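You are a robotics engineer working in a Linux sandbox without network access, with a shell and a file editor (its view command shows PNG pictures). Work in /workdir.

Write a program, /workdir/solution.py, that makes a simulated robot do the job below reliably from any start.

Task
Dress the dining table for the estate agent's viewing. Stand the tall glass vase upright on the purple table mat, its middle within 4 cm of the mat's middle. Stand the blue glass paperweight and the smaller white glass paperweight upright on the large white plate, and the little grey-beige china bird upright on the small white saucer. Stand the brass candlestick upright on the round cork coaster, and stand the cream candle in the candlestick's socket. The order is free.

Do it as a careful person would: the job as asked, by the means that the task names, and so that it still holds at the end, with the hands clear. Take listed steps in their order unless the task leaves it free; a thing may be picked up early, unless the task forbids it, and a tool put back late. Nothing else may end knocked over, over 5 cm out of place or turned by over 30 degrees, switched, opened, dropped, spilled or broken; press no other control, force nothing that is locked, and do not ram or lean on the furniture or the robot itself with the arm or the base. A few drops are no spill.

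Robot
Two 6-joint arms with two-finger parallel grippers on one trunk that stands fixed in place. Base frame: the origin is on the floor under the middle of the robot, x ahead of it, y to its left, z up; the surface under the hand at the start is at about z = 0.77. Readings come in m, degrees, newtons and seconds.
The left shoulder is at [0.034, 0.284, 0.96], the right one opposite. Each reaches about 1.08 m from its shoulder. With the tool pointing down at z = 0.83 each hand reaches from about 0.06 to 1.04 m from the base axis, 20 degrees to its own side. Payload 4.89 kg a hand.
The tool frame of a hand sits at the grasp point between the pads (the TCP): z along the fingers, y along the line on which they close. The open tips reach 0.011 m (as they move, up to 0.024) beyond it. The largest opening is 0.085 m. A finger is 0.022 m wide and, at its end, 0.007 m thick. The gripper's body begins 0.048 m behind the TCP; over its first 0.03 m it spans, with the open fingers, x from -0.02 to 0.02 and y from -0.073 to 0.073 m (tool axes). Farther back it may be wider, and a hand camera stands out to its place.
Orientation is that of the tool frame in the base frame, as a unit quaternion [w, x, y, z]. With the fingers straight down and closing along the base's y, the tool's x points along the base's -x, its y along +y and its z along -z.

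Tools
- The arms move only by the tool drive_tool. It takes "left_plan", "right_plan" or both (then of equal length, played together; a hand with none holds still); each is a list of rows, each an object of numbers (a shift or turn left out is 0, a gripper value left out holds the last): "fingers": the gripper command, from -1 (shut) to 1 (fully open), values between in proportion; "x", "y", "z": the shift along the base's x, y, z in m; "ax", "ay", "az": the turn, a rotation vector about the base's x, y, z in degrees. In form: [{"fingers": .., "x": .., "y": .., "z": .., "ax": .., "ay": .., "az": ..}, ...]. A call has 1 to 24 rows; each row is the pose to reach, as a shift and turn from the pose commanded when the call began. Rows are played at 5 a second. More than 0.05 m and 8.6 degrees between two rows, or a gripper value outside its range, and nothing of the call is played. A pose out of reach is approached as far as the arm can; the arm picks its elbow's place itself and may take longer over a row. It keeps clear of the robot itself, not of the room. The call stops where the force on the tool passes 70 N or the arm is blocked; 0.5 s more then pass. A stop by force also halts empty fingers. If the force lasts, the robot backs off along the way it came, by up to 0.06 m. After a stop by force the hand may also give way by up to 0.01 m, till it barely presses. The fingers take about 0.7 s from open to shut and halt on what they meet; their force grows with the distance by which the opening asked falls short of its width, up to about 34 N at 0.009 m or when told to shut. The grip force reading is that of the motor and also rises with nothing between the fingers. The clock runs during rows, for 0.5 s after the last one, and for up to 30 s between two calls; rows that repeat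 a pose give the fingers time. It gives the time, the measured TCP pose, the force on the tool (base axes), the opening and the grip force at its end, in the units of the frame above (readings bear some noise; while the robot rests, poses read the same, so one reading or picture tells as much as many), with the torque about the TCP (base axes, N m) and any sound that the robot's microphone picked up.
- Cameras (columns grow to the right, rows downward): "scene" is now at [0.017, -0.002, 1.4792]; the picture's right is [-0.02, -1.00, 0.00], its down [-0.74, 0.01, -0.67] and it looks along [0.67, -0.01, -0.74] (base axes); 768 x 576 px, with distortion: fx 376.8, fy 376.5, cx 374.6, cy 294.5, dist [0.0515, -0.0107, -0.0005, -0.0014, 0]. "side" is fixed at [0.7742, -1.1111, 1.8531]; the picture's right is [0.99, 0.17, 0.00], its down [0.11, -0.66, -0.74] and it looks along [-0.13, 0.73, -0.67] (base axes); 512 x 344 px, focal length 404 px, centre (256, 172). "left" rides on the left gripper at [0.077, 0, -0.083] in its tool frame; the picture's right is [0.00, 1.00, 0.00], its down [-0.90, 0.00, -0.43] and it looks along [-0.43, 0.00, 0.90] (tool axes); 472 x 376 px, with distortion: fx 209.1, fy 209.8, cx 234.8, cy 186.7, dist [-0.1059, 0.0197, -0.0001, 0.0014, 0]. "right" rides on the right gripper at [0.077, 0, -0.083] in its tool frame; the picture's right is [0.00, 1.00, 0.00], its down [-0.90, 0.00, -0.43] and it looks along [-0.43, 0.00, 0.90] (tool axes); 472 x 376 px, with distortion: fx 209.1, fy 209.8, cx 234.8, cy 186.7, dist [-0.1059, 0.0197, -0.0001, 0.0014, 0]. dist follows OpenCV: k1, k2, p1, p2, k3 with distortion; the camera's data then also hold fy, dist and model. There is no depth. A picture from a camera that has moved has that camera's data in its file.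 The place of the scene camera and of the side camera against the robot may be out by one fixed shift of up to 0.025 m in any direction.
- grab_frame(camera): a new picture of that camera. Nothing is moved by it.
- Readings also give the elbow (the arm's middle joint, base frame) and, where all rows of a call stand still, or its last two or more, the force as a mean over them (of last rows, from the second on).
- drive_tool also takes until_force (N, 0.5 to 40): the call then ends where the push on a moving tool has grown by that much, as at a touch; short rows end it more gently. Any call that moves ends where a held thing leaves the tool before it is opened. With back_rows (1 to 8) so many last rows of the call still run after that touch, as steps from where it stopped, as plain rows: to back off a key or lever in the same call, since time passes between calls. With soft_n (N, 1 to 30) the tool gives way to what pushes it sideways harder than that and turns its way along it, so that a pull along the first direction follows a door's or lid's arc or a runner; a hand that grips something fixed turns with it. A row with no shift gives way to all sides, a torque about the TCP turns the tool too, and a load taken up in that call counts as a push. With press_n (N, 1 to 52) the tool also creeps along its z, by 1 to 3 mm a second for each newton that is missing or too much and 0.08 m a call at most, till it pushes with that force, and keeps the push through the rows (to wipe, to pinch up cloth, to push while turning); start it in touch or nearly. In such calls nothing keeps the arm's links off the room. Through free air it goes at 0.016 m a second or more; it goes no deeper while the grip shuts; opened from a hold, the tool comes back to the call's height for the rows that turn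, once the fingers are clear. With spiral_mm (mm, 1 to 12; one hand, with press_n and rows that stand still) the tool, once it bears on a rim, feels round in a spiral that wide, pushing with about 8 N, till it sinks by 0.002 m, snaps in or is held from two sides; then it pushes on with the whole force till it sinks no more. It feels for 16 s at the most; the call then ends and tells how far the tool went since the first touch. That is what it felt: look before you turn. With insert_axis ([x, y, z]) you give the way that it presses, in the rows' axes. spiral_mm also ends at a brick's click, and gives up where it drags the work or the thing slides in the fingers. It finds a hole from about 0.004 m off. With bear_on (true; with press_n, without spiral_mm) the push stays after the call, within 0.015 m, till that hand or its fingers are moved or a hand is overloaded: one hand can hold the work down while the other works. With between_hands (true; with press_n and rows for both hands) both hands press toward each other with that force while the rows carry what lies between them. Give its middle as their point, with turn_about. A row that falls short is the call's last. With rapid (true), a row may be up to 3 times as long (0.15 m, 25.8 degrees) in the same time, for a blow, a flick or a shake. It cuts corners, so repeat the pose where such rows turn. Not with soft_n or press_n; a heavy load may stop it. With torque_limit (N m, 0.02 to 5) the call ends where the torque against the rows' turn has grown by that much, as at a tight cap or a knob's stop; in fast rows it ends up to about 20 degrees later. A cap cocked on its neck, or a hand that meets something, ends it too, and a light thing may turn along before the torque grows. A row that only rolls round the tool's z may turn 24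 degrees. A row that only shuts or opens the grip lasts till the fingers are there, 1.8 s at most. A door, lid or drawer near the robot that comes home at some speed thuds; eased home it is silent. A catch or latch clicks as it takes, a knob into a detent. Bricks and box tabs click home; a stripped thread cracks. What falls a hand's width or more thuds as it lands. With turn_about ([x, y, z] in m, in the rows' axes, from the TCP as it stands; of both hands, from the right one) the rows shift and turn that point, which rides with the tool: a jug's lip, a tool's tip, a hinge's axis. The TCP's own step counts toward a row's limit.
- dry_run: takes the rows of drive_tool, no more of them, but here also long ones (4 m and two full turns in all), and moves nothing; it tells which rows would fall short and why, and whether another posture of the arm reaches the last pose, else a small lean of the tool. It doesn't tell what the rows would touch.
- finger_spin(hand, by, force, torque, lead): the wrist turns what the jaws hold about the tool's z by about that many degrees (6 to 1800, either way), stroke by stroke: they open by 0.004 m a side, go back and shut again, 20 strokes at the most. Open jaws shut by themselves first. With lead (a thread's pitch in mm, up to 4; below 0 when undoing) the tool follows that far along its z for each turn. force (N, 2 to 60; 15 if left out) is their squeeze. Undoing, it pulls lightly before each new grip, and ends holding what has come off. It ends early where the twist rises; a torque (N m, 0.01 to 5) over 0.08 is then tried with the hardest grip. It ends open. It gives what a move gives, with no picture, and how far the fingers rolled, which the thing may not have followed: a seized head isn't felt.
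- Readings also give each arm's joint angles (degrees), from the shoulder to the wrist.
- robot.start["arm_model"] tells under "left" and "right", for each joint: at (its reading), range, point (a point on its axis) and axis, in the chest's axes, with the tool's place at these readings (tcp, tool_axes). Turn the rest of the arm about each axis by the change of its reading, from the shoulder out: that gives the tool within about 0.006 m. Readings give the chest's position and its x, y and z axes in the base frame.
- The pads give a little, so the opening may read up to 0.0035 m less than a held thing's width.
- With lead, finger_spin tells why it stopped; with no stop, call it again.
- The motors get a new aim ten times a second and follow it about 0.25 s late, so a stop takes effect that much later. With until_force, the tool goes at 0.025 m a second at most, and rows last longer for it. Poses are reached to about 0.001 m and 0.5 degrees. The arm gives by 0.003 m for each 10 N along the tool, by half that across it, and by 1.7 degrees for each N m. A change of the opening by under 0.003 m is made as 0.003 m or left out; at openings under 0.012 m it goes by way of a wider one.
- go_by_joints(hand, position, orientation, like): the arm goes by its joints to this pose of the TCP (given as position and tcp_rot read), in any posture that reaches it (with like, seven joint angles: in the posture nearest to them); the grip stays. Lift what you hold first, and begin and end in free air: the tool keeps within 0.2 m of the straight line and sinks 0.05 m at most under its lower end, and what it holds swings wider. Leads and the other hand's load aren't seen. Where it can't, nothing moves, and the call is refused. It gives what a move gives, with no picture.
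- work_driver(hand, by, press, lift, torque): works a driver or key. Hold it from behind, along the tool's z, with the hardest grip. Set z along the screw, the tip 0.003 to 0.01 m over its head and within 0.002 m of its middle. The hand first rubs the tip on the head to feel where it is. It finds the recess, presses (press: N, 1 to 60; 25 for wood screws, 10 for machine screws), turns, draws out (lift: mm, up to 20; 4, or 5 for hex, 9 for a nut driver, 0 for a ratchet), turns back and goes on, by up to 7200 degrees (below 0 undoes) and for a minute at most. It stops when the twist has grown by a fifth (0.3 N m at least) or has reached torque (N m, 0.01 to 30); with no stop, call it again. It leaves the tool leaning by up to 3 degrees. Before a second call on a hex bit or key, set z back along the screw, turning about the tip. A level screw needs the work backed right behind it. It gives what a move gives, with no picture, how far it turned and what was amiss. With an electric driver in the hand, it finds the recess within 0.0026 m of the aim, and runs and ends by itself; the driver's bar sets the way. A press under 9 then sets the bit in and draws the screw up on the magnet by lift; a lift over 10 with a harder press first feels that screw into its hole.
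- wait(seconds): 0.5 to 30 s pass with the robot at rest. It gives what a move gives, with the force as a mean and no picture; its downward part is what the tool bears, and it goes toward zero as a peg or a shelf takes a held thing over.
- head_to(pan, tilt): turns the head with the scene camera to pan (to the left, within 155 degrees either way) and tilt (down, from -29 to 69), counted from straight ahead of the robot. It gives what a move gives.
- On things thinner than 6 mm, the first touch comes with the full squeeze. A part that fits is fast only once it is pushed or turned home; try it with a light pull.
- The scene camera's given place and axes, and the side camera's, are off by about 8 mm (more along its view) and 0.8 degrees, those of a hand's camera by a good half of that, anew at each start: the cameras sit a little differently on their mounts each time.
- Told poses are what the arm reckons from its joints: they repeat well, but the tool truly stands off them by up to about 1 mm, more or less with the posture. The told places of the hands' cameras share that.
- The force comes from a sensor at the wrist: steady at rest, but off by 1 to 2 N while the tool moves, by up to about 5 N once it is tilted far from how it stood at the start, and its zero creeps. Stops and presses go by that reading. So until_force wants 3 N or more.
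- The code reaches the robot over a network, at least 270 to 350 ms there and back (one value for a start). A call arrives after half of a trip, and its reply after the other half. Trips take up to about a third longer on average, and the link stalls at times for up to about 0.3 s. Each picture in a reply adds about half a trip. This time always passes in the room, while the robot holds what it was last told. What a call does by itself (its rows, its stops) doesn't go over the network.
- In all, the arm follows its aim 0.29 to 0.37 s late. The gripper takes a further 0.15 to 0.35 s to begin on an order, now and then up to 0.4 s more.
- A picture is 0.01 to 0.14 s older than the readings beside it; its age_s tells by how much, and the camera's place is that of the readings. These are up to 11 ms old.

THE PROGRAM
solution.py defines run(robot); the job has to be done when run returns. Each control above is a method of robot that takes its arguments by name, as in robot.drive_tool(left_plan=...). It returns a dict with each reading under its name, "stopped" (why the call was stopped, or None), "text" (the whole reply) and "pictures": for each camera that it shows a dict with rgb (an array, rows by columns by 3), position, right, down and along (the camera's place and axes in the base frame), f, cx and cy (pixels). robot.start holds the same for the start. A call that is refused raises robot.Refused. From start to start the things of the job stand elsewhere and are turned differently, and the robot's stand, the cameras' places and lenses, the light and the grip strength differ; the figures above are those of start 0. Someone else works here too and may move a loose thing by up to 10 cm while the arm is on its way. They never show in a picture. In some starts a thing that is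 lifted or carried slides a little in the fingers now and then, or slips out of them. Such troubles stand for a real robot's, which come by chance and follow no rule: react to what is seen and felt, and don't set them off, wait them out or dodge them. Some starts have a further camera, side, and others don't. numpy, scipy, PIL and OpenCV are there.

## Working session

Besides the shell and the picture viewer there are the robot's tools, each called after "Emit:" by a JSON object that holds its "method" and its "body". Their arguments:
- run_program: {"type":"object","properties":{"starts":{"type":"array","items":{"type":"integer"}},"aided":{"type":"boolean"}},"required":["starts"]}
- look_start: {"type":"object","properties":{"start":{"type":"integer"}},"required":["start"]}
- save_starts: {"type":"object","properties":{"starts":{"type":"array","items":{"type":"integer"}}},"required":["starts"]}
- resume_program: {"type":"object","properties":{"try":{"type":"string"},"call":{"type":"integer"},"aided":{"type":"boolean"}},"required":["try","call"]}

Start 0 reads:
time_s: 0.0
left_position: [0.5253, 0.1945, 1.153]
left_tcp_rot: [0.0, 0.001, 1.0, 0.0]
left_contact_force: [0.0, 0.0, 0.0]
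left_moment: [0.0, 0.0, 0.0]
left_gripper_width: 0.0853
left_gripper_force: 0.1
left_joint angles: [10.8, 1.0, 0.0, 87.5, 88.6, 90.0, 10.8]
left_elbow: [0.0661, 0.4121, 1.3851]
right_position: [0.5182, -0.2144, 1.2018]
right_tcp_rot: [0.001, 0.0, 1.0, 0.0]
right_contact_force: [0.0, 0.0, 0.0]
right_moment: [0.0, 0.0, 0.0]
right_gripper_width: 0.0853
right_gripper_force: 0.0
right_joint angles: [8.7, -0.5, 0.0, 81.9, 81.4, 90.1, 8.7]
right_elbow: [0.055, -0.4143, 1.385]
chest position: [-0.0, 0.0001, 0.96]
chest axes: [[1.0, -0.0002, 0.0], [0.0002, 1.0, 0.0], [0.0, 0.0, 1.0]]
head pan, tilt: [-1.1, 47.6]
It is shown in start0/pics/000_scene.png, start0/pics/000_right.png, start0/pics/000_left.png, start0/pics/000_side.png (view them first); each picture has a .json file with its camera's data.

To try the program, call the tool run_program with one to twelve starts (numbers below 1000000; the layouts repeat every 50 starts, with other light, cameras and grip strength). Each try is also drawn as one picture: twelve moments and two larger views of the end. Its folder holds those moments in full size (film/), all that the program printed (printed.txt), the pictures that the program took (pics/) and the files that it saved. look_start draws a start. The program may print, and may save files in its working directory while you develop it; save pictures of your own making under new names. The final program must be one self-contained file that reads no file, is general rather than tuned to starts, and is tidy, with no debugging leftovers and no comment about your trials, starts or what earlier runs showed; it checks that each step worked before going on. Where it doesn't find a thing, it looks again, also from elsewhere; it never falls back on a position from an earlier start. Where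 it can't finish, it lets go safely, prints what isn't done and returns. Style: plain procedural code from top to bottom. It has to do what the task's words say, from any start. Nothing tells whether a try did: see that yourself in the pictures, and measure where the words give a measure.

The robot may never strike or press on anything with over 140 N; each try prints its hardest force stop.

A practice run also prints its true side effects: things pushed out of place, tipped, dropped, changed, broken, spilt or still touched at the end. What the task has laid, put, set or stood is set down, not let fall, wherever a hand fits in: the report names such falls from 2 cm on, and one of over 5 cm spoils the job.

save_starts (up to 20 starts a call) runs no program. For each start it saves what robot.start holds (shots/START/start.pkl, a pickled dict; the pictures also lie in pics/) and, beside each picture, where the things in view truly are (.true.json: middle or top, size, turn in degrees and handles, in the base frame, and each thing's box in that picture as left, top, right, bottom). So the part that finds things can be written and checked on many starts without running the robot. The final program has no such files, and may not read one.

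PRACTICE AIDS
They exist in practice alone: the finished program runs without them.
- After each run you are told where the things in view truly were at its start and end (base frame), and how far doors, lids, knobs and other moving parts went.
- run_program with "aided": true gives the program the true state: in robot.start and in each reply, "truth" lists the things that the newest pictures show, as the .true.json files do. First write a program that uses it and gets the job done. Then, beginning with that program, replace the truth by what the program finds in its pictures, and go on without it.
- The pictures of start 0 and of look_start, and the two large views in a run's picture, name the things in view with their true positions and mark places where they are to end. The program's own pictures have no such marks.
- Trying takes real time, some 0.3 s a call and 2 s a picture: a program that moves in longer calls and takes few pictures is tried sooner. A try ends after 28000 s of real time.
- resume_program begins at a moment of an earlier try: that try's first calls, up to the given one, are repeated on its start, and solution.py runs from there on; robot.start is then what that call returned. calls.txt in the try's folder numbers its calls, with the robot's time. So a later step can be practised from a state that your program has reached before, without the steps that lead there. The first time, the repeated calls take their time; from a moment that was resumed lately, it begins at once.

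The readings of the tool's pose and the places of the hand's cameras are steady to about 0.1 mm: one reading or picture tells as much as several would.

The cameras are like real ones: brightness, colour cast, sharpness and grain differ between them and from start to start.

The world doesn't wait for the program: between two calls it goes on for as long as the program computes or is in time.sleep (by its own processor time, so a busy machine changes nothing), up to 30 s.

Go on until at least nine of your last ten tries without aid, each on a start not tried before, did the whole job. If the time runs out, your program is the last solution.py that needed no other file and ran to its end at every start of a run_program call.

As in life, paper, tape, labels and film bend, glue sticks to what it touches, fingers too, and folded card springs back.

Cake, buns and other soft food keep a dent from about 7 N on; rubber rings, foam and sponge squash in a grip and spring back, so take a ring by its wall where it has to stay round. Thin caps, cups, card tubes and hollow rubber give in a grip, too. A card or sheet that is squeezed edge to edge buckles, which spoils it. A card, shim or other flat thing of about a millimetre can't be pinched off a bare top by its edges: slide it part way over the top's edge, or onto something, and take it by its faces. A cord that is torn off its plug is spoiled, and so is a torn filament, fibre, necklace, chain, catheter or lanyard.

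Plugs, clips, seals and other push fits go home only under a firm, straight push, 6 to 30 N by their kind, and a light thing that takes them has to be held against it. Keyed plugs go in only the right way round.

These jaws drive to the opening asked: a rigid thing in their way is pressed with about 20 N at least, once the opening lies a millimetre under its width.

```bash
cd /workdir; ls -laR . | head -60; cat start0/pics/*.json; nproc; free -g; python3 -V; pip list 2>/dev/null
```

```text
.:
total 16
drwxr-xr-x  4 agent agent 4096 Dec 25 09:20 .
drwxr-xr-x 22 root  root  4096 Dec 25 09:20 ..
drwxr-xr-x  2 agent agent 4096 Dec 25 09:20 pics
drwxr-xr-x  3 agent agent 4096 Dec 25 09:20 start0

./pics:
total 8
drwxr-xr-x 2 agent agent 4096 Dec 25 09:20 .
drwxr-xr-x 4 agent agent 4096 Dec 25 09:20 ..

./start0:
total 12
drwxr-xr-x 3 agent agent 4096 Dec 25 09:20 .
drwxr-xr-x 4 agent agent 4096 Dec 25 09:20 ..
drwxr-xr-x 2 agent agent 4096 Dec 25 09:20 pics

./start0/pics:
total 1504
drwxr-xr-x 2 agent agent   4096 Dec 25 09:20 .
drwxr-xr-x 3 agent agent   4096 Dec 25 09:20 ..
-rw-r--r-- 1 agent agent    274 Jan  1  1970 000_left.json
-rw-r--r-- 1 agent agent 297812 Jan  1  1970 000_left.png
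-rw-r--r-- 1 agent agent    274 Jan  1  1970 000_right.json
-rw-r--r-- 1 agent agent 278633 Jan  1  1970 000_right.png
-rw-r--r-- 1 agent agent    277 Jan  1  1970 000_scene.json
-rw-r--r-- 1 agent agent 621140 Jan  1  1970 000_scene.png
-rw-r--r-- 1 agent agent    197 Jan  1  1970 000_side.json
-rw-r--r-- 1 agent agent 310276 Jan  1  1970 000_side.png
{"position": [0.4479, 0.1949, 1.2351], "right": [0.0011, 1.0, 0.0009], "down": [0.9029, -0.0015, 0.4297], "along": [0.4297, 0.0003, -0.9029], "f": 209.1, "cx": 234.8, "cy": 186.7, "fy": 209.8, "dist": [-0.1059, 0.0197, -0.0001, 0.0014, 0], "model": "radial", "age_s": 0.105}{"position": [0.4414, -0.2132, 1.286], "right": [0.0005, 1.0, -0.0001], "down": [0.9023, -0.0004, 0.431], "along": [0.431, -0.0004, -0.9023], "f": 209.1, "cx": 234.8, "cy": 186.7, "fy": 209.8, "dist": [-0.1059, 0.0197, -0.0001, 0.0014, 0], "model": "radial", "age_s": 0.097}{"position": [0.017, -0.002, 1.4792], "right": [-0.0192, -0.9998, 0.0], "down": [-0.7387, 0.0142, -0.6739], "along": [0.6738, -0.013, -0.7388], "f": 376.8, "cx": 374.6, "cy": 294.5, "fy": 376.5, "dist": [0.0515, -0.0107, -0.0005, -0.0014, 0], "model": "radial", "age_s": 0.104}{"position": [0.7742, -1.1111, 1.8531], "right": [0.9856, 0.1694, 0.0], "down": [0.114, -0.6631, -0.7398], "along": [-0.1253, 0.7291, -0.6729], "f": 403.6, "cx": 256.0, "cy": 172.0, "age_s": 0.092}2
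               total        used        free      shared  buff/cache   available
Mem:               3           0           3           0           0           3
Swap:              0           0           0
Python 3.13.15
```

View /workdir/start0/pics/000_scene.png

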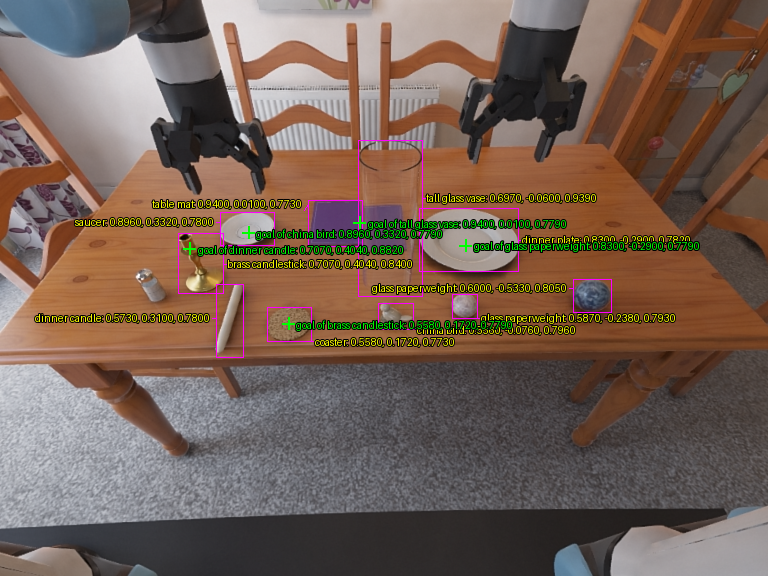

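View /workdir/start0/pics/000_right.png

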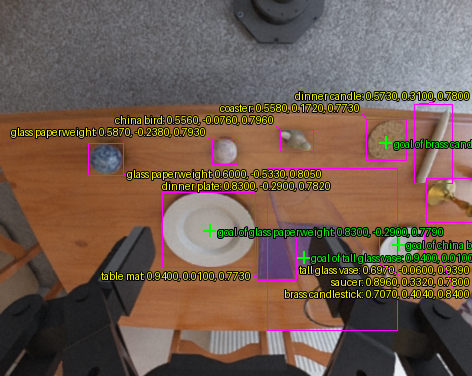

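View /workdir/start0/pics/000_left.png

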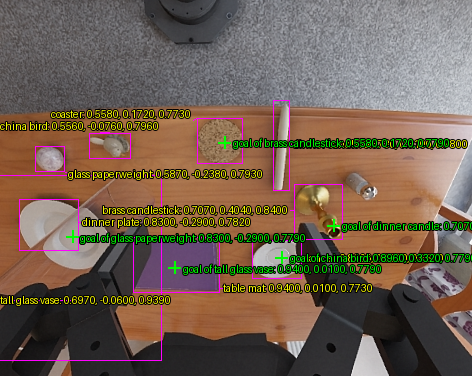

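View /workdir/start0/pics/000_side.png

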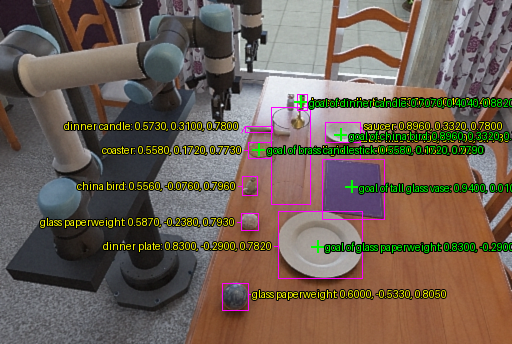

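Emit:
{"method": "save_starts", "body": {"starts": [0,1,2,3,4,5,6,7,8,9,10,11,12,13,14,15,16,17,18,19]}}

```text
shots/0: start.pkl, pics/000_scene.true.json, pics/000_right.true.json, pics/000_left.true.json, pics/000_side.true.json
shots/1: start.pkl, pics/000_scene.true.json, pics/000_right.true.json, pics/000_left.true.json, pics/000_side.true.json
shots/2: start.pkl, pics/000_scene.true.json, pics/000_right.true.json, pics/000_left.true.json, pics/000_side.true.json
shots/3: start.pkl, pics/000_scene.true.json, pics/000_right.true.json, pics/000_left.true.json, pics/000_side.true.json
shots/4: start.pkl, pics/000_scene.true.json, pics/000_right.true.json, pics/000_left.true.json, pics/000_side.true.json
shots/5: start.pkl, pics/000_scene.true.json, pics/000_right.true.json, pics/000_left.true.json, pics/000_side.true.json
shots/6: start.pkl, pics/000_scene.true.json, pics/000_right.true.json, pics/000_left.true.json, pics/000_side.true.json
shots/7: start.pkl, pics/000_scene.true.json, pics/000_right.true.json, pics/000_left.true.json, pics/000_side.true.json
shots/8: start.pkl, pics/000_scene.true.json, pics/000_right.true.json, pics/000_left.true.json, pics/000_side.true.json
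shots/9: start.pkl, pics/000_scene.true.json, pics/000_right.true.json, pics/000_left.true.json, pics/000_side.true.json
shots/10: start.pkl, pics/000_scene.true.json, pics/000_right.true.json, pics/000_left.true.json, pics/000_side.true.json
shots/11: start.pkl, pics/000_scene.true.json, pics/000_right.true.json, pics/000_left.true.json, pics/000_side.true.json
shots/12: start.pkl, pics/000_scene.true.json, pics/000_right.true.json, pics/000_left.true.json, pics/000_side.true.json
shots/13: start.pkl, pics/000_scene.true.json, pics/000_right.true.json, pics/000_left.true.json, pics/000_side.true.json
shots/14: start.pkl, pics/000_scene.true.json, pics/000_right.true.json, pics/000_left.true.json, pics/000_side.true.json
shots/15: start.pkl, pics/000_scene.true.json, pics/000_right.true.json, pics/000_left.true.json, pics/000_side.true.json
shots/16: start.pkl, pics/000_scene.true.json, pics/000_right.true.json, pics/000_left.true.json, pics/000_side.true.json
shots/17: start.pkl, pics/000_scene.true.json, pics/000_right.true.json, pics/000_left.true.json, pics/000_side.true.json
shots/18: start.pkl, pics/000_scene.true.json, pics/000_right.true.json, pics/000_left.true.json, pics/000_side.true.json
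shots/19: start.pkl, pics/000_scene.true.json, pics/000_right.true.json, pics/000_left.true.json, pics/000_side.true.json
```

```bash
cd /workdir; ls -R shots | head -40; python3 -c "
import numpy, scipy, cv2, PIL; print(numpy.__version__, scipy.__version__, cv2.__version__, PIL.__version__)"; python3 -c "import sklearn" ; python3 -c "import torch"; python3 -c "import matplotlib"; which gcc g++ cc; lscpu | head -30
```

```text
shots:
0
1
10
11
12
13
14
15
16
17
18
19
2
3
4
5
6
7
8
9

shots/0:
pics
start.pkl

shots/0/pics:
000_left.json
000_left.png
000_left.true.json
000_right.json
000_right.png
000_right.true.json
000_scene.json
000_scene.png
000_scene.true.json
000_side.json
000_side.png
000_side.true.json

2.3.5 1.16.1 4.12.0 12.3.0Traceback (most recent call last):
  File "<string>", line 1, in <module>
    import sklearn
ModuleNotFoundError: No module named 'sklearn'
Traceback (most recent call last):
  File "<string>", line 1, in <module>
    import torch
ModuleNotFoundError: No module named 'torch'
Traceback (most recent call last):
  File "<string>", line 1, in <module>
    import matplotlib
ModuleNotFoundError: No module named 'matplotlib'
which: no gcc in (/usr/local/sbin:/usr/local/bin:/usr/sbin:/usr/bin:/sbin:/bin)
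which: no g++ in (/usr/local/sbin:/usr/local/bin:/usr/sbin:/usr/bin:/sbin:/bin)
which: no cc in (/usr/local/sbin:/usr/local/bin:/usr/sbin:/usr/bin:/sbin:/bin)
bash: lscpu: command not found
```

Emit:
{"method": "save_starts", "body": {"starts": [20,21,22,23,24,25,26,27,28,29,30,31,32,33,34,35,36,37,38,39]}}

```text
shots/20: start.pkl, pics/000_scene.true.json, pics/000_right.true.json, pics/000_left.true.json, pics/000_side.true.json
shots/21: start.pkl, pics/000_scene.true.json, pics/000_right.true.json, pics/000_left.true.json, pics/000_side.true.json
shots/22: start.pkl, pics/000_scene.true.json, pics/000_right.true.json, pics/000_left.true.json, pics/000_side.true.json
shots/23: start.pkl, pics/000_scene.true.json, pics/000_right.true.json, pics/000_left.true.json, pics/000_side.true.json
shots/24: start.pkl, pics/000_scene.true.json, pics/000_right.true.json, pics/000_left.true.json, pics/000_side.true.json
shots/25: start.pkl, pics/000_scene.true.json, pics/000_right.true.json, pics/000_left.true.json, pics/000_side.true.json
shots/26: start.pkl, pics/000_scene.true.json, pics/000_right.true.json, pics/000_left.true.json, pics/000_side.true.json
shots/27: start.pkl, pics/000_scene.true.json, pics/000_right.true.json, pics/000_left.true.json, pics/000_side.true.json
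shots/28: start.pkl, pics/000_scene.true.json, pics/000_right.true.json, pics/000_left.true.json, pics/000_side.true.json
shots/29: start.pkl, pics/000_scene.true.json, pics/000_right.true.json, pics/000_left.true.json, pics/000_side.true.json
shots/30: start.pkl, pics/000_scene.true.json, pics/000_right.true.json, pics/000_left.true.json, pics/000_side.true.json
shots/31: start.pkl, pics/000_scene.true.json, pics/000_right.true.json, pics/000_left.true.json, pics/000_side.true.json
shots/32: start.pkl, pics/000_scene.true.json, pics/000_right.true.json, pics/000_left.true.json, pics/000_side.true.json
shots/33: start.pkl, pics/000_scene.true.json, pics/000_right.true.json, pics/000_left.true.json, pics/000_side.true.json
shots/34: start.pkl, pics/000_scene.true.json, pics/000_right.true.json, pics/000_left.true.json, pics/000_side.true.json
shots/35: start.pkl, pics/000_scene.true.json, pics/000_right.true.json, pics/000_left.true.json, pics/000_side.true.json
shots/36: start.pkl, pics/000_scene.true.json, pics/000_right.true.json, pics/000_left.true.json, pics/000_side.true.json
shots/37: start.pkl, pics/000_scene.true.json, pics/000_right.true.json, pics/000_left.true.json, pics/000_side.true.json
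shots/38: start.pkl, pics/000_scene.true.json, pics/000_right.true.json, pics/000_left.true.json, pics/000_side.true.json
shots/39: start.pkl, pics/000_scene.true.json, pics/000_right.true.json, pics/000_left.true.json, pics/000_side.true.json
```

```bash
cd /workdir; cat shots/0/pics/000_scene.true.json; echo; python3 -c "
import pickle
d=pickle.load(open('shots/0/start.pkl','rb'))
for k,v in d.items():
    if k=='pictures':
        for c,p in v.items(): print(c,{a:(b.shape if hasattr(b,'shape') and a=='rgb' else b) for a,b in p.items()})
    else: print(k,repr(v))
"
```

```text
{"time_s": 0.0, "things": [{"name": "tall glass vase", "centre": [0.697, -0.06, 0.939], "size": [0.122, 0.122, 0.338], "yaw": -88.0, "tilt": 0, "foot_top_z": [0.77, 1.108], "box": [358, 140, 422, 296]}, {"name": "table mat", "centre": [0.94, 0.01, 0.773], "size": [0.29, 0.215, 0.006], "yaw": -90.0, "tilt": 0, "foot_top_z": [0.77, 0.776], "box": [308, 200, 362, 246]}, {"name": "glass paperweight", "centre": [0.6, -0.533, 0.805], "size": [0.076, 0.076, 0.071], "yaw": 105.0, "tilt": 0, "foot_top_z": [0.77, 0.841], "box": [573, 279, 611, 312]}, {"name": "dinner plate", "centre": [0.83, -0.29, 0.782], "size": [0.27, 0.266, 0.025], "yaw": -90.0, "tilt": 0, "foot_top_z": [0.77, 0.795], "box": [419, 208, 518, 271]}, {"name": "glass paperweight", "centre": [0.587, -0.238, 0.793], "size": [0.06, 0.06, 0.046], "yaw": -16.0, "tilt": 0, "foot_top_z": [0.77, 0.816], "box": [452, 294, 477, 318]}, {"name": "china bird", "centre": [0.556, -0.076, 0.796], "size": [0.078, 0.044, 0.053], "yaw": 65.0, "tilt": 0, "foot_top_z": [0.77, 0.822], "box": [378, 303, 413, 329]}, {"name": "saucer", "centre": [0.896, 0.332, 0.78], "size": [0.15, 0.148, 0.02], "yaw": 0.0, "tilt": 0, "foot_top_z": [0.77, 0.79], "box": [220, 212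, 274, 245]}, {"name": "brass candlestick", "centre": [0.707, 0.404, 0.84], "size": [0.09, 0.09, 0.139], "yaw": 97.0, "tilt": 0, "foot_top_z": [0.77, 0.909], "box": [178, 233, 223, 293]}, {"name": "coaster", "centre": [0.558, 0.172, 0.773], "size": [0.1, 0.1, 0.006], "yaw": 108.0, "tilt": 0, "foot_top_z": [0.77, 0.776], "box": [267, 307, 311, 341]}, {"name": "dinner candle", "centre": [0.573, 0.31, 0.78], "size": [0.021, 0.021, 0.194], "yaw": -90.0, "tilt": 90, "foot_top_z": [0.768, 0.792], "box": [216, 284, 243, 357]}, {"name": "left candlestick's socket", "top": [0.707, 0.404, 0.882], "size": [0.022, 0.022], "yaw": 97.0}]}
stopped None
text 'time_s: 0.0\nleft_position: [0.5253, 0.1945, 1.153]\nleft_tcp_rot: [0.0, 0.001, 1.0, 0.0]\nleft_contact_force: [0.0, 0.0, 0.0]\nleft_moment: [0.0, 0.0, 0.0]\nleft_gripper_width: 0.0853\nleft_gripper_force: 0.1\nleft_joint angles: [10.8, 1.0, 0.0, 87.5, 88.6, 90.0, 10.8]\nleft_elbow: [0.0661, 0.4121, 1.3851]\nright_position: [0.5182, -0.2144, 1.2018]\nright_tcp_rot: [0.001, 0.0, 1.0, 0.0]\nright_contact_force: [0.0, 0.0, 0.0]\nright_moment: [0.0, 0.0, 0.0]\nright_gripper_width: 0.0853\nright_gripper_force: 0.0\nright_joint angles: [8.7, -0.5, 0.0, 81.9, 81.4, 90.1, 8.7]\nright_elbow: [0.055, -0.4143, 1.385]\nchest position: [-0.0, 0.0001, 0.96]\nchest axes: [[1.0, -0.0002, 0.0], [0.0002, 1.0, 0.0], [0.0, 0.0, 1.0]]\nhead pan, tilt: [-1.1, 47.6]'
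time_s 0.0
left_position [0.5253, 0.1945, 1.153]
left_tcp_rot [0.0, 0.001, 1.0, 0.0]
left_contact_force [0.0, 0.0, 0.0]
left_moment [0.0, 0.0, 0.0]
left_gripper_width 0.0853
left_gripper_force 0.1
left_joint angles [10.8, 1.0, 0.0, 87.5, 88.6, 90.0, 10.8]
left_elbow [0.0661, 0.4121, 1.3851]
right_position [0.5182, -0.2144, 1.2018]
right_tcp_rot [0.001, 0.0, 1.0, 0.0]
right_contact_force [0.0, 0.0, 0.0]
right_moment [0.0, 0.0, 0.0]
right_gripper_width 0.0853
right_gripper_force 0.0
right_joint angles [8.7, -0.5, 0.0, 81.9, 81.4, 90.1, 8.7]
right_elbow [0.055, -0.4143, 1.385]
chest position [-0.0, 0.0001, 0.96]
chest axes [[1.0, -0.0002, 0.0], [0.0002, 1.0, 0.0], [0.0, 0.0, 1.0]]
head pan, tilt [-1.1, 47.6]
scene {'position': array([ 0.017 , -0.002 ,  1.4792]), 'right': array([-0.0192, -0.9998,  0.    ]), 'down': array([-0.7387,  0.0142, -0.6739]), 'along': array([ 0.6738, -0.013 , -0.7388]), 'f': 376.8, 'cx': 374.6, 'cy': 294.5, 'fy': 376.5, 'dist': array([ 0.0515, -0.0107, -0.0005, -0.0014,  0.    ]), 'model': 'radial', 'age_s': 0.104, 'rgb': (576, 768, 3)}
right {'position': array([ 0.4414, -0.2132,  1.286 ]), 'right': array([ 5.e-04,  1.e+00, -1.e-04]), 'down': array([ 9.023e-01, -4.000e-04,  4.310e-01]), 'along': array([ 4.310e-01, -4.000e-04, -9.023e-01]), 'f': 209.1, 'cx': 234.8, 'cy': 186.7, 'fy': 209.8, 'dist': array([-1.059e-01,  1.970e-02, -1.000e-04,  1.400e-03,  0.000e+00]), 'model': 'radial', 'age_s': 0.097, 'rgb': (376, 472, 3)}
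left {'position': array([0.4479, 0.1949, 1.2351]), 'right': array([1.1e-03, 1.0e+00, 9.0e-04]), 'down': array([ 0.9029, -0.0015,  0.4297]), 'along': array([ 4.297e-01,  3.000e-04, -9.029e-01]), 'f': 209.1, 'cx': 234.8, 'cy': 186.7, 'fy': 209.8, 'dist': array([-1.059e-01,  1.970e-02, -1.000e-04,  1.400e-03,  0.000e+00]), 'model': 'radial', 'age_s': 0.105, 'rgb': (376, 472, 3)}
side {'position': array([ 0.7742, -1.1111,  1.8531]), 'right': array([0.9856, 0.1694, 0.    ]), 'down': array([ 0.114 , -0.6631, -0.7398]), 'along': array([-0.1253,  0.7291, -0.6729]), 'f': 403.6, 'cx': 256.0, 'cy': 172.0, 'age_s': 0.092, 'rgb': (344, 512, 3)}
arm_model {'left': {'at': [10.81, 1.01, 0.0, 87.54, 88.56, 90.01, 10.77], 'range': [[-170.0, 170.0], [-95.0, 112.0], [0.0, 0.0], [2.0, 164.0], [-66.0, 273.0], [-170.0, 170.0], [-175.0, 175.0]], 'point': [[0.06, 0.42, 0.0], [0.0341, 0.2844, 0.0], [0.0341, 0.2844, 0.0], [0.066, 0.4117, 0.4249], [0.451, 0.3382, 0.4348], [0.4271, 0.2135, 0.4348], [0.5254, 0.1947, 0.3348]], 'axis': [[0.0, 0.0, -1.0], [0.1876, 0.9823, 0.0], [0.0, 0.0, 0.0], [0.1876, 0.9823, 0.0], [-0.1876, -0.9823, 0.0], [0.9823, -0.1876, 0.0001], [-0.0001, -0.0001, 1.0]], 'slides': [False, False, False, False, False, False, False], 'tcp': [0.5254, 0.1947, 0.1928], 'tool_axes': [[-1.0, 0.0007, -0.0001], [0.0007, 1.0, 0.0001], [0.0001, 0.0001, -1.0]]}, 'right': {'at': [8.72, -0.52, 0.0, 81.89, 81.45, 90.06, 8.75], 'range': [[-170.0, 170.0], [-95.0, 112.0], [0.0, 0.0], [2.0, 164.0], [-66.0, 273.0], [-170.0, 170.0], [-175.0, 175.0]], 'point': [[0.06, -0.42, 0.0], [0.0391, -0.2836, 0.0], [0.0391, -0.2836, 0.0], [0.0551, -0.4137, 0.425], [0.4382, -0.3549, 0.4838], [0.419, -0.2294, 0.4838], [0.5179, -0.2143, 0.3839]], 'axis': [[0.0, 0.0, 1.0], [-0.1517, 0.9884, 0.0], [0.0, 0.0, 0.0], [-0.1517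, 0.9884, 0.0], [0.1517, -0.9884, 0.0], [-0.9884, -0.1517, -0.0013], [0.0015, -0.0008, -1.0]], 'slides': [False, False, False, False, False, False, False], 'tcp': [0.5182, -0.2144, 0.2419], 'tool_axes': [[-1.0, 0.0004, -0.0015], [0.0004, 1.0, -0.0008], [0.0015, -0.0008, -1.0]]}}
```

Emit:
{"method": "save_starts", "body": {"starts": [40,41,42,43,44,45,46,47,48,49,50,51,52,53,54,55,56,57,58,59]}}

```text
shots/40: start.pkl, pics/000_scene.true.json, pics/000_right.true.json, pics/000_left.true.json, pics/000_side.true.json
shots/41: start.pkl, pics/000_scene.true.json, pics/000_right.true.json, pics/000_left.true.json, pics/000_side.true.json
shots/42: start.pkl, pics/000_scene.true.json, pics/000_right.true.json, pics/000_left.true.json, pics/000_side.true.json
shots/43: start.pkl, pics/000_scene.true.json, pics/000_right.true.json, pics/000_left.true.json, pics/000_side.true.json
shots/44: start.pkl, pics/000_scene.true.json, pics/000_right.true.json, pics/000_left.true.json, pics/000_side.true.json
shots/45: start.pkl, pics/000_scene.true.json, pics/000_right.true.json, pics/000_left.true.json, pics/000_side.true.json
shots/46: start.pkl, pics/000_scene.true.json, pics/000_right.true.json, pics/000_left.true.json, pics/000_side.true.json
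shots/47: start.pkl, pics/000_scene.true.json, pics/000_right.true.json, pics/000_left.true.json, pics/000_side.true.json
shots/48: start.pkl, pics/000_scene.true.json, pics/000_right.true.json, pics/000_left.true.json, pics/000_side.true.json
shots/49: start.pkl, pics/000_scene.true.json, pics/000_right.true.json, pics/000_left.true.json, pics/000_side.true.json
shots/50: start.pkl, pics/000_scene.true.json, pics/000_right.true.json, pics/000_left.true.json, pics/000_side.true.json
shots/51: start.pkl, pics/000_scene.true.json, pics/000_right.true.json, pics/000_left.true.json, pics/000_side.true.json
shots/52: start.pkl, pics/000_scene.true.json, pics/000_right.true.json, pics/000_left.true.json, pics/000_side.true.json
shots/53: start.pkl, pics/000_scene.true.json, pics/000_right.true.json, pics/000_left.true.json, pics/000_side.true.json
shots/54: start.pkl, pics/000_scene.true.json, pics/000_right.true.json, pics/000_left.true.json, pics/000_side.true.json
shots/55: start.pkl, pics/000_scene.true.json, pics/000_right.true.json, pics/000_left.true.json, pics/000_side.true.json
shots/56: start.pkl, pics/000_scene.true.json, pics/000_right.true.json, pics/000_left.true.json, pics/000_side.true.json
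shots/57: start.pkl, pics/000_scene.true.json, pics/000_right.true.json, pics/000_left.true.json, pics/000_side.true.json
shots/58: start.pkl, pics/000_scene.true.json, pics/000_right.true.json, pics/000_left.true.json, pics/000_side.true.json
shots/59: start.pkl, pics/000_scene.true.json, pics/000_right.true.json, pics/000_left.true.json, pics/000_side.true.json
```

```bash
cd /workdir; mkdir -p viz; cat > lst.py <<'E'
import json,glob,pickle,sys
for s in range(0,40):
    d=pickle.load(open(f'shots/{s}/start.pkl','rb'))
    T={}
    for f in glob.glob(f'shots/{s}/pics/*.true.json'):
        for t in json.load(open(f))['things']:
            T[(t['name'],tuple(t.get('centre',t.get('top'))))]=t
    print('---',s,list(d['pictures']),d['left_position'],d['right_position'],d['head pan, tilt'],d['chest position'], d['pictures']['scene']['position'])
    if s<8:
      for k,t in sorted(T.items()):
        print('   ',t['name'],k[1],t['size'],t['yaw'],t.get('tilt'),t.get('foot_top_z'))
E
python3 lst.py
python3 -c "
import cv2,numpy as np
for k in range(3):
    ims=[cv2.imread(f'shots/{s}/pics/000_scene.png') for s in range(k*6,k*6+6)]
    cv2.imwrite(f'viz/m{k}.png',np.vstack([np.hstack(ims[i*2:i*2+2])[60:440] for i in range(3)]))
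"
```

```text
--- 0 ['scene', 'right', 'left', 'side'] [0.5253, 0.1945, 1.153] [0.5182, -0.2144, 1.2018] [-1.1, 47.6] [-0.0, 0.0001, 0.96] [ 0.017  -0.002   1.4792]
    brass candlestick (0.707, 0.404, 0.84) [0.09, 0.09, 0.139] 97.0 0 [0.77, 0.909]
    china bird (0.556, -0.076, 0.796) [0.078, 0.044, 0.053] 65.0 0 [0.77, 0.822]
    coaster (0.558, 0.172, 0.773) [0.1, 0.1, 0.006] 108.0 0 [0.77, 0.776]
    dinner candle (0.573, 0.31, 0.78) [0.021, 0.021, 0.194] -90.0 90 [0.768, 0.792]
    dinner plate (0.83, -0.29, 0.782) [0.27, 0.266, 0.025] -90.0 0 [0.77, 0.795]
    glass paperweight (0.587, -0.238, 0.793) [0.06, 0.06, 0.046] -16.0 0 [0.77, 0.816]
    glass paperweight (0.6, -0.533, 0.805) [0.076, 0.076, 0.071] 105.0 0 [0.77, 0.841]
    left candlestick's socket (0.707, 0.404, 0.882) [0.022, 0.022] 97.0 None None
    saucer (0.896, 0.332, 0.78) [0.15, 0.148, 0.02] 0.0 0 [0.77, 0.79]
    table mat (0.94, 0.01, 0.773) [0.29, 0.215, 0.006] -90.0 0 [0.77, 0.776]
    tall glass vase (0.697, -0.06, 0.939) [0.122, 0.122, 0.338] -88.0 0 [0.77, 1.108]
--- 1 ['scene', 'right', 'left', 'side'] [0.4621, 0.1061, 1.1598] [0.5198, -0.21, 1.1451] [-5.4, 39.1] [0.0, -0.0001, 0.9599] [ 0.0265 -0.0107  1.4952]
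    brass candlestick (0.838, 0.184, 0.84) [0.09, 0.09, 0.139] -89.0 0 [0.77, 0.909]
    china bird (0.595, -0.092, 0.796) [0.078, 0.044, 0.053] 144.0 0 [0.77, 0.822]
    coaster (0.603, 0.052, 0.773) [0.1, 0.1, 0.006] 106.0 0 [0.77, 0.776]
    dinner candle (0.623, 0.26, 0.78) [0.021, 0.021, 0.194] -90.0 90 [0.768, 0.792]
    dinner plate (0.88, -0.34, 0.782) [0.27, 0.266, 0.025] -90.0 0 [0.77, 0.795]
    glass paperweight (0.626, -0.414, 0.793) [0.06, 0.06, 0.046] 122.0 0 [0.77, 0.816]
    glass paperweight (0.724, -0.57, 0.805) [0.076, 0.076, 0.071] -2.0 0 [0.77, 0.841]
    left candlestick's socket (0.838, 0.184, 0.882) [0.022, 0.022] -89.0 None None
    saucer (0.932, 0.356, 0.78) [0.15, 0.148, 0.02] 171.0 0 [0.77, 0.79]
    table mat (0.99, -0.04, 0.773) [0.29, 0.215, 0.006] -90.0 0 [0.77, 0.776]
    tall glass vase (0.768, -0.009, 0.939) [0.122, 0.122, 0.338] 25.0 0 [0.77, 1.108]
--- 2 ['scene', 'right', 'left', 'side'] [0.5402, 0.1487, 1.1622] [0.5052, -0.2428, 1.1112] [-4.7, 37.7] [-0.0, -0.0001, 0.9601] [ 0.0282 -0.0094  1.4981]
    brass candlestick (0.68, 0.339, 0.84) [0.09, 0.09, 0.139] 1.0 0 [0.77, 0.909]
    china bird (0.757, -0.207, 0.796) [0.078, 0.044, 0.053] 172.0 0 [0.77, 0.822]
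    coaster (0.674, 0.119, 0.773) [0.1, 0.1, 0.006] -149.0 0 [0.77, 0.776]
    dinner candle (0.623, 0.26, 0.78) [0.021, 0.021, 0.194] -90.0 90 [0.768, 0.792]
    dinner plate (0.892, -0.414, 0.782) [0.27, 0.266, 0.025] -176.0 0 [0.77, 0.795]
    glass paperweight (0.597, -0.175, 0.793) [0.06, 0.06, 0.046] 2.0 0 [0.77, 0.816]
    glass paperweight (0.626, -0.392, 0.805) [0.076, 0.076, 0.071] -143.0 0 [0.77, 0.841]
    left candlestick's socket (0.68, 0.339, 0.882) [0.022, 0.022] 1.0 None None
    saucer (0.922, 0.272, 0.78) [0.15, 0.148, 0.02] -155.0 0 [0.77, 0.79]
    table mat (0.99, -0.04, 0.773) [0.29, 0.215, 0.006] -90.0 0 [0.77, 0.776]
    tall glass vase (0.759, -0.075, 0.939) [0.122, 0.122, 0.338] -97.0 0 [0.77, 1.108]
--- 3 ['scene', 'right', 'left', 'side'] [0.5289, 0.1855, 1.1687] [0.63, -0.3344, 1.1353] [-11.2, 36.7] [-0.0, 0.0001, 0.9601] [ 0.0273 -0.0225  1.5   ]
    brass candlestick (0.821, 0.236, 0.84) [0.09, 0.09, 0.139] -15.0 0 [0.77, 0.909]
    china bird (0.635, -0.172, 0.796) [0.078, 0.044, 0.053] -8.0 0 [0.77, 0.822]
    coaster (0.643, 0.165, 0.773) [0.1, 0.1, 0.006] -147.0 0 [0.77, 0.776]
    dinner candle (0.623, 0.31, 0.78) [0.021, 0.021, 0.194] -90.0 90 [0.768, 0.792]
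    dinner plate (0.88, -0.29, 0.782) [0.27, 0.266, 0.025] -90.0 0 [0.77, 0.795]
    glass paperweight (0.589, -0.287, 0.793) [0.06, 0.06, 0.046] 114.0 0 [0.77, 0.816]
    glass paperweight (0.798, -0.532, 0.805) [0.076, 0.076, 0.071] 122.0 0 [0.77, 0.841]
    left candlestick's socket (0.821, 0.236, 0.882) [0.022, 0.022] -15.0 None None
    saucer (0.97, 0.26, 0.78) [0.15, 0.148, 0.02] -90.0 0 [0.77, 0.79]
    table mat (0.99, 0.01, 0.773) [0.29, 0.215, 0.006] -90.0 0 [0.77, 0.776]
    tall glass vase (0.796, -0.044, 0.939) [0.122, 0.122, 0.338] 0.0 0 [0.77, 1.108]
--- 4 ['scene', 'right', 'left', 'side'] [0.5361, 0.1652, 1.117] [0.5141, -0.2236, 1.1181] [-5.4, 43.7] [0.0, -0.0, 0.9602] [ 0.0214 -0.0101  1.4863]
    brass candlestick (0.705, 0.382, 0.84) [0.09, 0.09, 0.139] -26.0 0 [0.77, 0.909]
    china bird (0.666, -0.106, 0.796) [0.078, 0.044, 0.053] -154.0 0 [0.77, 0.822]
    coaster (0.693, 0.209, 0.773) [0.1, 0.1, 0.006] -94.0 0 [0.77, 0.776]
    dinner candle (0.523, 0.31, 0.78) [0.021, 0.021, 0.194] -90.0 90 [0.768, 0.792]
    dinner plate (0.78, -0.29, 0.782) [0.27, 0.266, 0.025] -90.0 0 [0.77, 0.795]
    glass paperweight (0.593, -0.382, 0.793) [0.06, 0.06, 0.046] 153.0 0 [0.77, 0.816]
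    glass paperweight (0.627, -0.53, 0.805) [0.076, 0.076, 0.071] -17.0 0 [0.77, 0.841]
    left candlestick's socket (0.705, 0.382, 0.882) [0.022, 0.022] -26.0 None None
    saucer (0.87, 0.26, 0.78) [0.15, 0.148, 0.02] -90.0 0 [0.77, 0.79]
    table mat (0.89, 0.01, 0.773) [0.29, 0.215, 0.006] -90.0 0 [0.77, 0.776]
    tall glass vase (0.581, 0.023, 0.939) [0.122, 0.122, 0.338] -169.0 0 [0.77, 1.108]
--- 5 ['scene', 'right', 'left', 'side'] [0.5124, 0.227, 1.1053] [0.5406, -0.1489, 1.1419] [-7.3, 41.7] [0.0002, 0.0001, 0.9598] [ 0.0234 -0.0142  1.4903]
    brass candlestick (0.741, 0.208, 0.84) [0.09, 0.09, 0.139] 82.0 0 [0.77, 0.909]
    china bird (0.557, -0.003, 0.796) [0.078, 0.044, 0.053] 126.0 0 [0.77, 0.822]
    coaster (0.577, 0.195, 0.773) [0.1, 0.1, 0.006] 100.0 0 [0.77, 0.776]
    dinner candle (0.573, 0.36, 0.78) [0.021, 0.021, 0.194] -90.0 90 [0.768, 0.792]
    dinner plate (0.83, -0.24, 0.782) [0.27, 0.266, 0.025] -90.0 0 [0.77, 0.795]
    glass paperweight (0.589, -0.522, 0.805) [0.076, 0.076, 0.071] 104.0 0 [0.77, 0.841]
    glass paperweight (0.594, -0.14, 0.793) [0.06, 0.06, 0.046] 177.0 0 [0.77, 0.816]
    left candlestick's socket (0.741, 0.208, 0.882) [0.022, 0.022] 82.0 None None
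    saucer (0.8, 0.372, 0.78) [0.15, 0.148, 0.02] 111.0 0 [0.77, 0.79]
    table mat (0.94, 0.06, 0.773) [0.29, 0.215, 0.006] -90.0 0 [0.77, 0.776]
    tall glass vase (0.732, 0.024, 0.939) [0.122, 0.122, 0.338] 166.0 0 [0.77, 1.108]
--- 6 ['scene', 'right', 'left', 'side'] [0.5022, 0.2488, 1.103] [0.5991, -0.2539, 1.1067] [5.0, 46.0] [0.0001, -0.0001, 0.9601] [0.0187 0.0092 1.4821]
    brass candlestick (0.755, 0.274, 0.84) [0.09, 0.09, 0.139] -164.0 0 [0.77, 0.909]
    china bird (0.559, -0.001, 0.796) [0.078, 0.044, 0.053] 7.0 0 [0.77, 0.822]
    coaster (0.604, 0.149, 0.773) [0.1, 0.1, 0.006] 47.0 0 [0.77, 0.776]
    dinner candle (0.573, 0.36, 0.78) [0.021, 0.021, 0.194] -90.0 90 [0.768, 0.792]
    dinner plate (0.83, -0.24, 0.782) [0.27, 0.266, 0.025] -90.0 0 [0.77, 0.795]
    glass paperweight (0.56, -0.155, 0.793) [0.06, 0.06, 0.046] 140.0 0 [0.77, 0.816]
    glass paperweight (0.749, -0.44, 0.805) [0.076, 0.076, 0.071] 96.0 0 [0.77, 0.841]
    left candlestick's socket (0.755, 0.274, 0.882) [0.022, 0.022] -164.0 None None
    salt shaker (0.65, 0.55, 0.814) [0.042, 0.042, 0.088] -90.0 0 [0.77, 0.858]
    saucer (0.785, 0.461, 0.78) [0.15, 0.148, 0.02] -176.0 0 [0.77, 0.79]
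    table mat (0.94, 0.06, 0.773) [0.29, 0.215, 0.006] -90.0 0 [0.77, 0.776]
    tall glass vase (0.75, 0.06, 0.939) [0.122, 0.122, 0.338] -90.0 0 [0.77, 1.108]
--- 7 ['scene', 'right', 'left', 'side'] [0.4887, 0.2732, 1.1197] [0.5386, -0.1552, 1.1457] [2.0, 44.1] [-0.0001, -0.0001, 0.96] [0.0215 0.0037 1.4856]
    brass candlestick (0.8, 0.4, 0.84) [0.09, 0.09, 0.139] 1.0 0 [0.77, 0.909]
    china bird (0.641, -0.095, 0.796) [0.078, 0.044, 0.053] -93.0 0 [0.77, 0.822]
    coaster (0.565, 0.074, 0.773) [0.1, 0.1, 0.006] -79.0 0 [0.77, 0.776]
    dinner candle (0.573, 0.31, 0.78) [0.021, 0.021, 0.194] -90.0 90 [0.768, 0.792]
    dinner plate (0.842, -0.335, 0.782) [0.27, 0.266, 0.025] -5.0 0 [0.77, 0.795]
    glass paperweight (0.555, -0.296, 0.805) [0.076, 0.076, 0.071] 154.0 0 [0.77, 0.841]
    glass paperweight (0.761, -0.102, 0.793) [0.06, 0.06, 0.046] 79.0 0 [0.77, 0.816]
    left candlestick's socket (0.8, 0.4, 0.882) [0.022, 0.022] 1.0 None None
    salt shaker (0.65, 0.5, 0.814) [0.042, 0.042, 0.088] -90.0 0 [0.77, 0.858]
    saucer (0.92, 0.26, 0.78) [0.15, 0.148, 0.02] -90.0 0 [0.77, 0.79]
    table mat (0.94, 0.01, 0.773) [0.29, 0.215, 0.006] -90.0 0 [0.77, 0.776]
    tall glass vase (0.75, 0.01, 0.939) [0.122, 0.122, 0.338] -90.0 0 [0.77, 1.108]
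--- 8 ['scene', 'right', 'left', 'side'] [0.4531, 0.1392, 1.1909] [0.5205, -0.2082, 1.1973] [-2.6, 39.4] [0.0, 0.0001, 0.96] [ 0.0267 -0.0051  1.4947]
--- 9 ['scene', 'right', 'left', 'side'] [0.5443, 0.1323, 1.1393] [0.5149, -0.3194, 1.1468] [-14.4, 38.4] [0.0002, -0.0, 0.9599] [ 0.0243 -0.0283  1.4967]
--- 10 ['scene', 'right', 'left', 'side'] [0.5899, 0.2181, 1.1374] [0.5096, -0.2319, 1.1268] [-5.6, 36.4] [0.0001, 0.0001, 0.9599] [ 0.0293 -0.0113  1.5007]
--- 11 ['scene', 'right', 'left', 'side'] [0.5135, 0.2255, 1.176] [0.5153, -0.2211, 1.1958] [-0.3, 40.8] [-0.0002, -0.0, 0.9601] [ 2.5300e-02 -5.0000e-04  1.4919e+00]
--- 12 ['scene', 'right', 'left', 'side'] [0.5337, 0.1714, 1.1419] [0.6446, -0.3425, 1.0995] [-7.6, 43.4] [-0.0002, -0.0, 0.96] [ 0.0214 -0.0143  1.4869]
--- 13 ['scene', 'right', 'left', 'side'] [0.565, 0.326, 1.1433] [0.5426, -0.1399, 1.0983] [-8.6, 34.8] [0.0001, -0.0001, 0.9599] [ 0.03   -0.0176  1.5039]
--- 14 ['scene', 'right', 'left', 'side'] [0.5131, 0.2259, 1.1549] [0.5386, -0.3199, 1.148] [-12.8, 46.6] [-0.0001, 0.0001, 0.96] [ 0.0158 -0.0231  1.481 ]
--- 15 ['scene', 'right', 'left', 'side'] [0.5183, 0.2139, 1.1801] [0.5221, -0.2039, 1.1212] [0.6, 36.1] [-0.0, -0.0, 0.9598] [3.0100e-02 1.2000e-03 1.5013e+00]
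--- 16 ['scene', 'right', 'left', 'side'] [0.4575, 0.1265, 1.185] [0.6335, -0.3396, 1.1238] [-8.7, 38.7] [-0.0001, -0.0, 0.9599] [ 0.0262 -0.0172  1.496 ]
--- 17 ['scene', 'right', 'left', 'side'] [0.5341, 0.2613, 1.1566] [0.496, -0.2622, 1.1956] [-1.2, 39.6] [-0.0, 0.0001, 0.96] [ 0.0266 -0.0024  1.4944]
--- 18 ['scene', 'right', 'left', 'side'] [0.5061, 0.2412, 1.1642] [0.4903, -0.2711, 1.1302] [-12.7, 37.0] [-0.0001, 0.0001, 0.9602] [ 0.0264 -0.0253  1.4994]
--- 19 ['scene', 'right', 'left', 'side'] [0.4539, 0.1375, 1.1891] [0.5401, -0.2473, 1.1976] [1.8, 36.6] [0.0, -0.0001, 0.96] [0.0296 0.0037 1.5002]
--- 20 ['scene', 'right', 'left', 'side'] [0.5256, 0.195, 1.1392] [0.5208, -0.207, 1.1623] [-1.5, 36.3] [-0.0001, -0.0, 0.9599] [ 0.0299 -0.0031  1.5008]
--- 21 ['scene', 'right', 'left', 'side'] [0.5088, 0.2356, 1.164] [0.5746, -0.2858, 1.1703] [-3.1, 36.3] [-0.0, 0.0002, 0.9597] [ 0.0297 -0.0063  1.5009]
--- 22 ['scene', 'right', 'left', 'side'] [0.5735, 0.2921, 1.1905] [0.5238, -0.199, 1.1706] [-6.9, 44.8] [-0.0, -0.0002, 0.96] [ 0.0199 -0.0128  1.4844]
--- 23 ['scene', 'right', 'left', 'side'] [0.6398, 0.3444, 1.1199] [0.511, -0.2297, 1.1201] [-5.1, 47.9] [0.0001, 0.0001, 0.9601] [ 0.0163 -0.0091  1.4788]
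--- 24 ['scene', 'right', 'left', 'side'] [0.5332, 0.1728, 1.1812] [0.5345, -0.1684, 1.188] [-9.1, 45.0] [-0.0001, 0.0001, 0.9599] [ 0.0191 -0.0168  1.484 ]
--- 25 ['scene', 'right', 'left', 'side'] [0.5797, 0.404, 1.1241] [0.5933, -0.1563, 1.1215] [0.7, 38.1] [0.0, 0.0001, 0.9601] [0.0281 0.0015 1.4971]
--- 26 ['scene', 'right', 'left', 'side'] [0.52, 0.2088, 1.1935] [0.6545, -0.3639, 1.1151] [-9.1, 40.2] [-0.0, 0.0002, 0.96] [ 0.0246 -0.0177  1.4932]
--- 27 ['scene', 'right', 'left', 'side'] [0.5582, 0.2383, 1.1347] [0.5348, -0.1674, 1.1821] [-4.9, 46.7] [0.0002, -0.0, 0.9601] [ 0.0178 -0.009   1.4808]
--- 28 ['scene', 'right', 'left', 'side'] [0.531, 0.1796, 1.19] [0.6417, -0.3434, 1.1251] [1.6, 36.5] [0.0002, 0.0, 0.96] [0.0297 0.0033 1.5005]
--- 29 ['scene', 'right', 'left', 'side'] [0.507, 0.2383, 1.1966] [0.5212, -0.2827, 1.1967] [-1.0, 41.3] [-0.0, 0.0001, 0.96] [ 0.0248 -0.0018  1.4911]
--- 30 ['scene', 'right', 'left', 'side'] [0.5255, 0.1942, 1.1572] [0.5969, -0.2588, 1.1474] [0.2, 44.7] [0.0002, 0.0002, 0.9601] [2.0800e-02 3.0000e-04 1.4846e+00]
--- 31 ['scene', 'right', 'left', 'side'] [0.5242, 0.1993, 1.1637] [0.5235, -0.2006, 1.1949] [5.7, 32.8] [0.0001, -0.0001, 0.96] [0.0324 0.0119 1.5081]
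--- 32 ['scene', 'right', 'left', 'side'] [0.5329, 0.1745, 1.136] [0.6353, -0.2466, 1.1149] [0.3, 50.1] [-0.0002, -0.0, 0.96] [1.3700e-02 6.0000e-04 1.4748e+00]
--- 33 ['scene', 'right', 'left', 'side'] [0.5115, 0.2284, 1.1388] [0.5169, -0.2169, 1.1543] [1.5, 35.5] [0.0, -0.0001, 0.96] [0.0306 0.0031 1.5025]
--- 34 ['scene', 'right', 'left', 'side'] [0.5588, 0.2837, 1.1494] [0.5396, -0.2882, 1.1402] [3.3, 40.3] [0.0001, 0.0001, 0.96] [0.0257 0.0064 1.4929]
--- 35 ['scene', 'right', 'left', 'side'] [0.5225, 0.2024, 1.122] [0.5057, -0.2422, 1.2013] [-0.7, 32.6] [0.0, 0.0001, 0.9599] [ 3.3200e-02 -1.5000e-03  1.5085e+00]
--- 36 ['scene', 'right', 'left', 'side'] [0.5261, 0.1946, 1.096] [0.5462, -0.3329, 1.193] [-11.6, 44.3] [-0.0002, -0.0001, 0.9599] [ 0.0191 -0.0216  1.4852]
--- 37 ['scene', 'right', 'left', 'side'] [0.5675, 0.2709, 1.1253] [0.5263, -0.1923, 1.1935] [-0.3, 48.0] [-0.0001, 0.0001, 0.96] [ 1.6500e-02 -6.0000e-04  1.4785e+00]
--- 38 ['scene', 'right', 'left', 'side'] [0.6008, 0.3239, 1.1209] [0.5379, -0.1577, 1.1035] [-8.2, 49.5] [0.0002, -0.0, 0.96] [ 0.0135 -0.0143  1.4758]
--- 39 ['scene', 'right', 'left', 'side'] [0.636, 0.2688, 1.1074] [0.5852, -0.2666, 1.0943] [-11.1, 48.2] [-0.0001, -0.0001, 0.9601] [ 0.0143 -0.0196  1.4781]
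```

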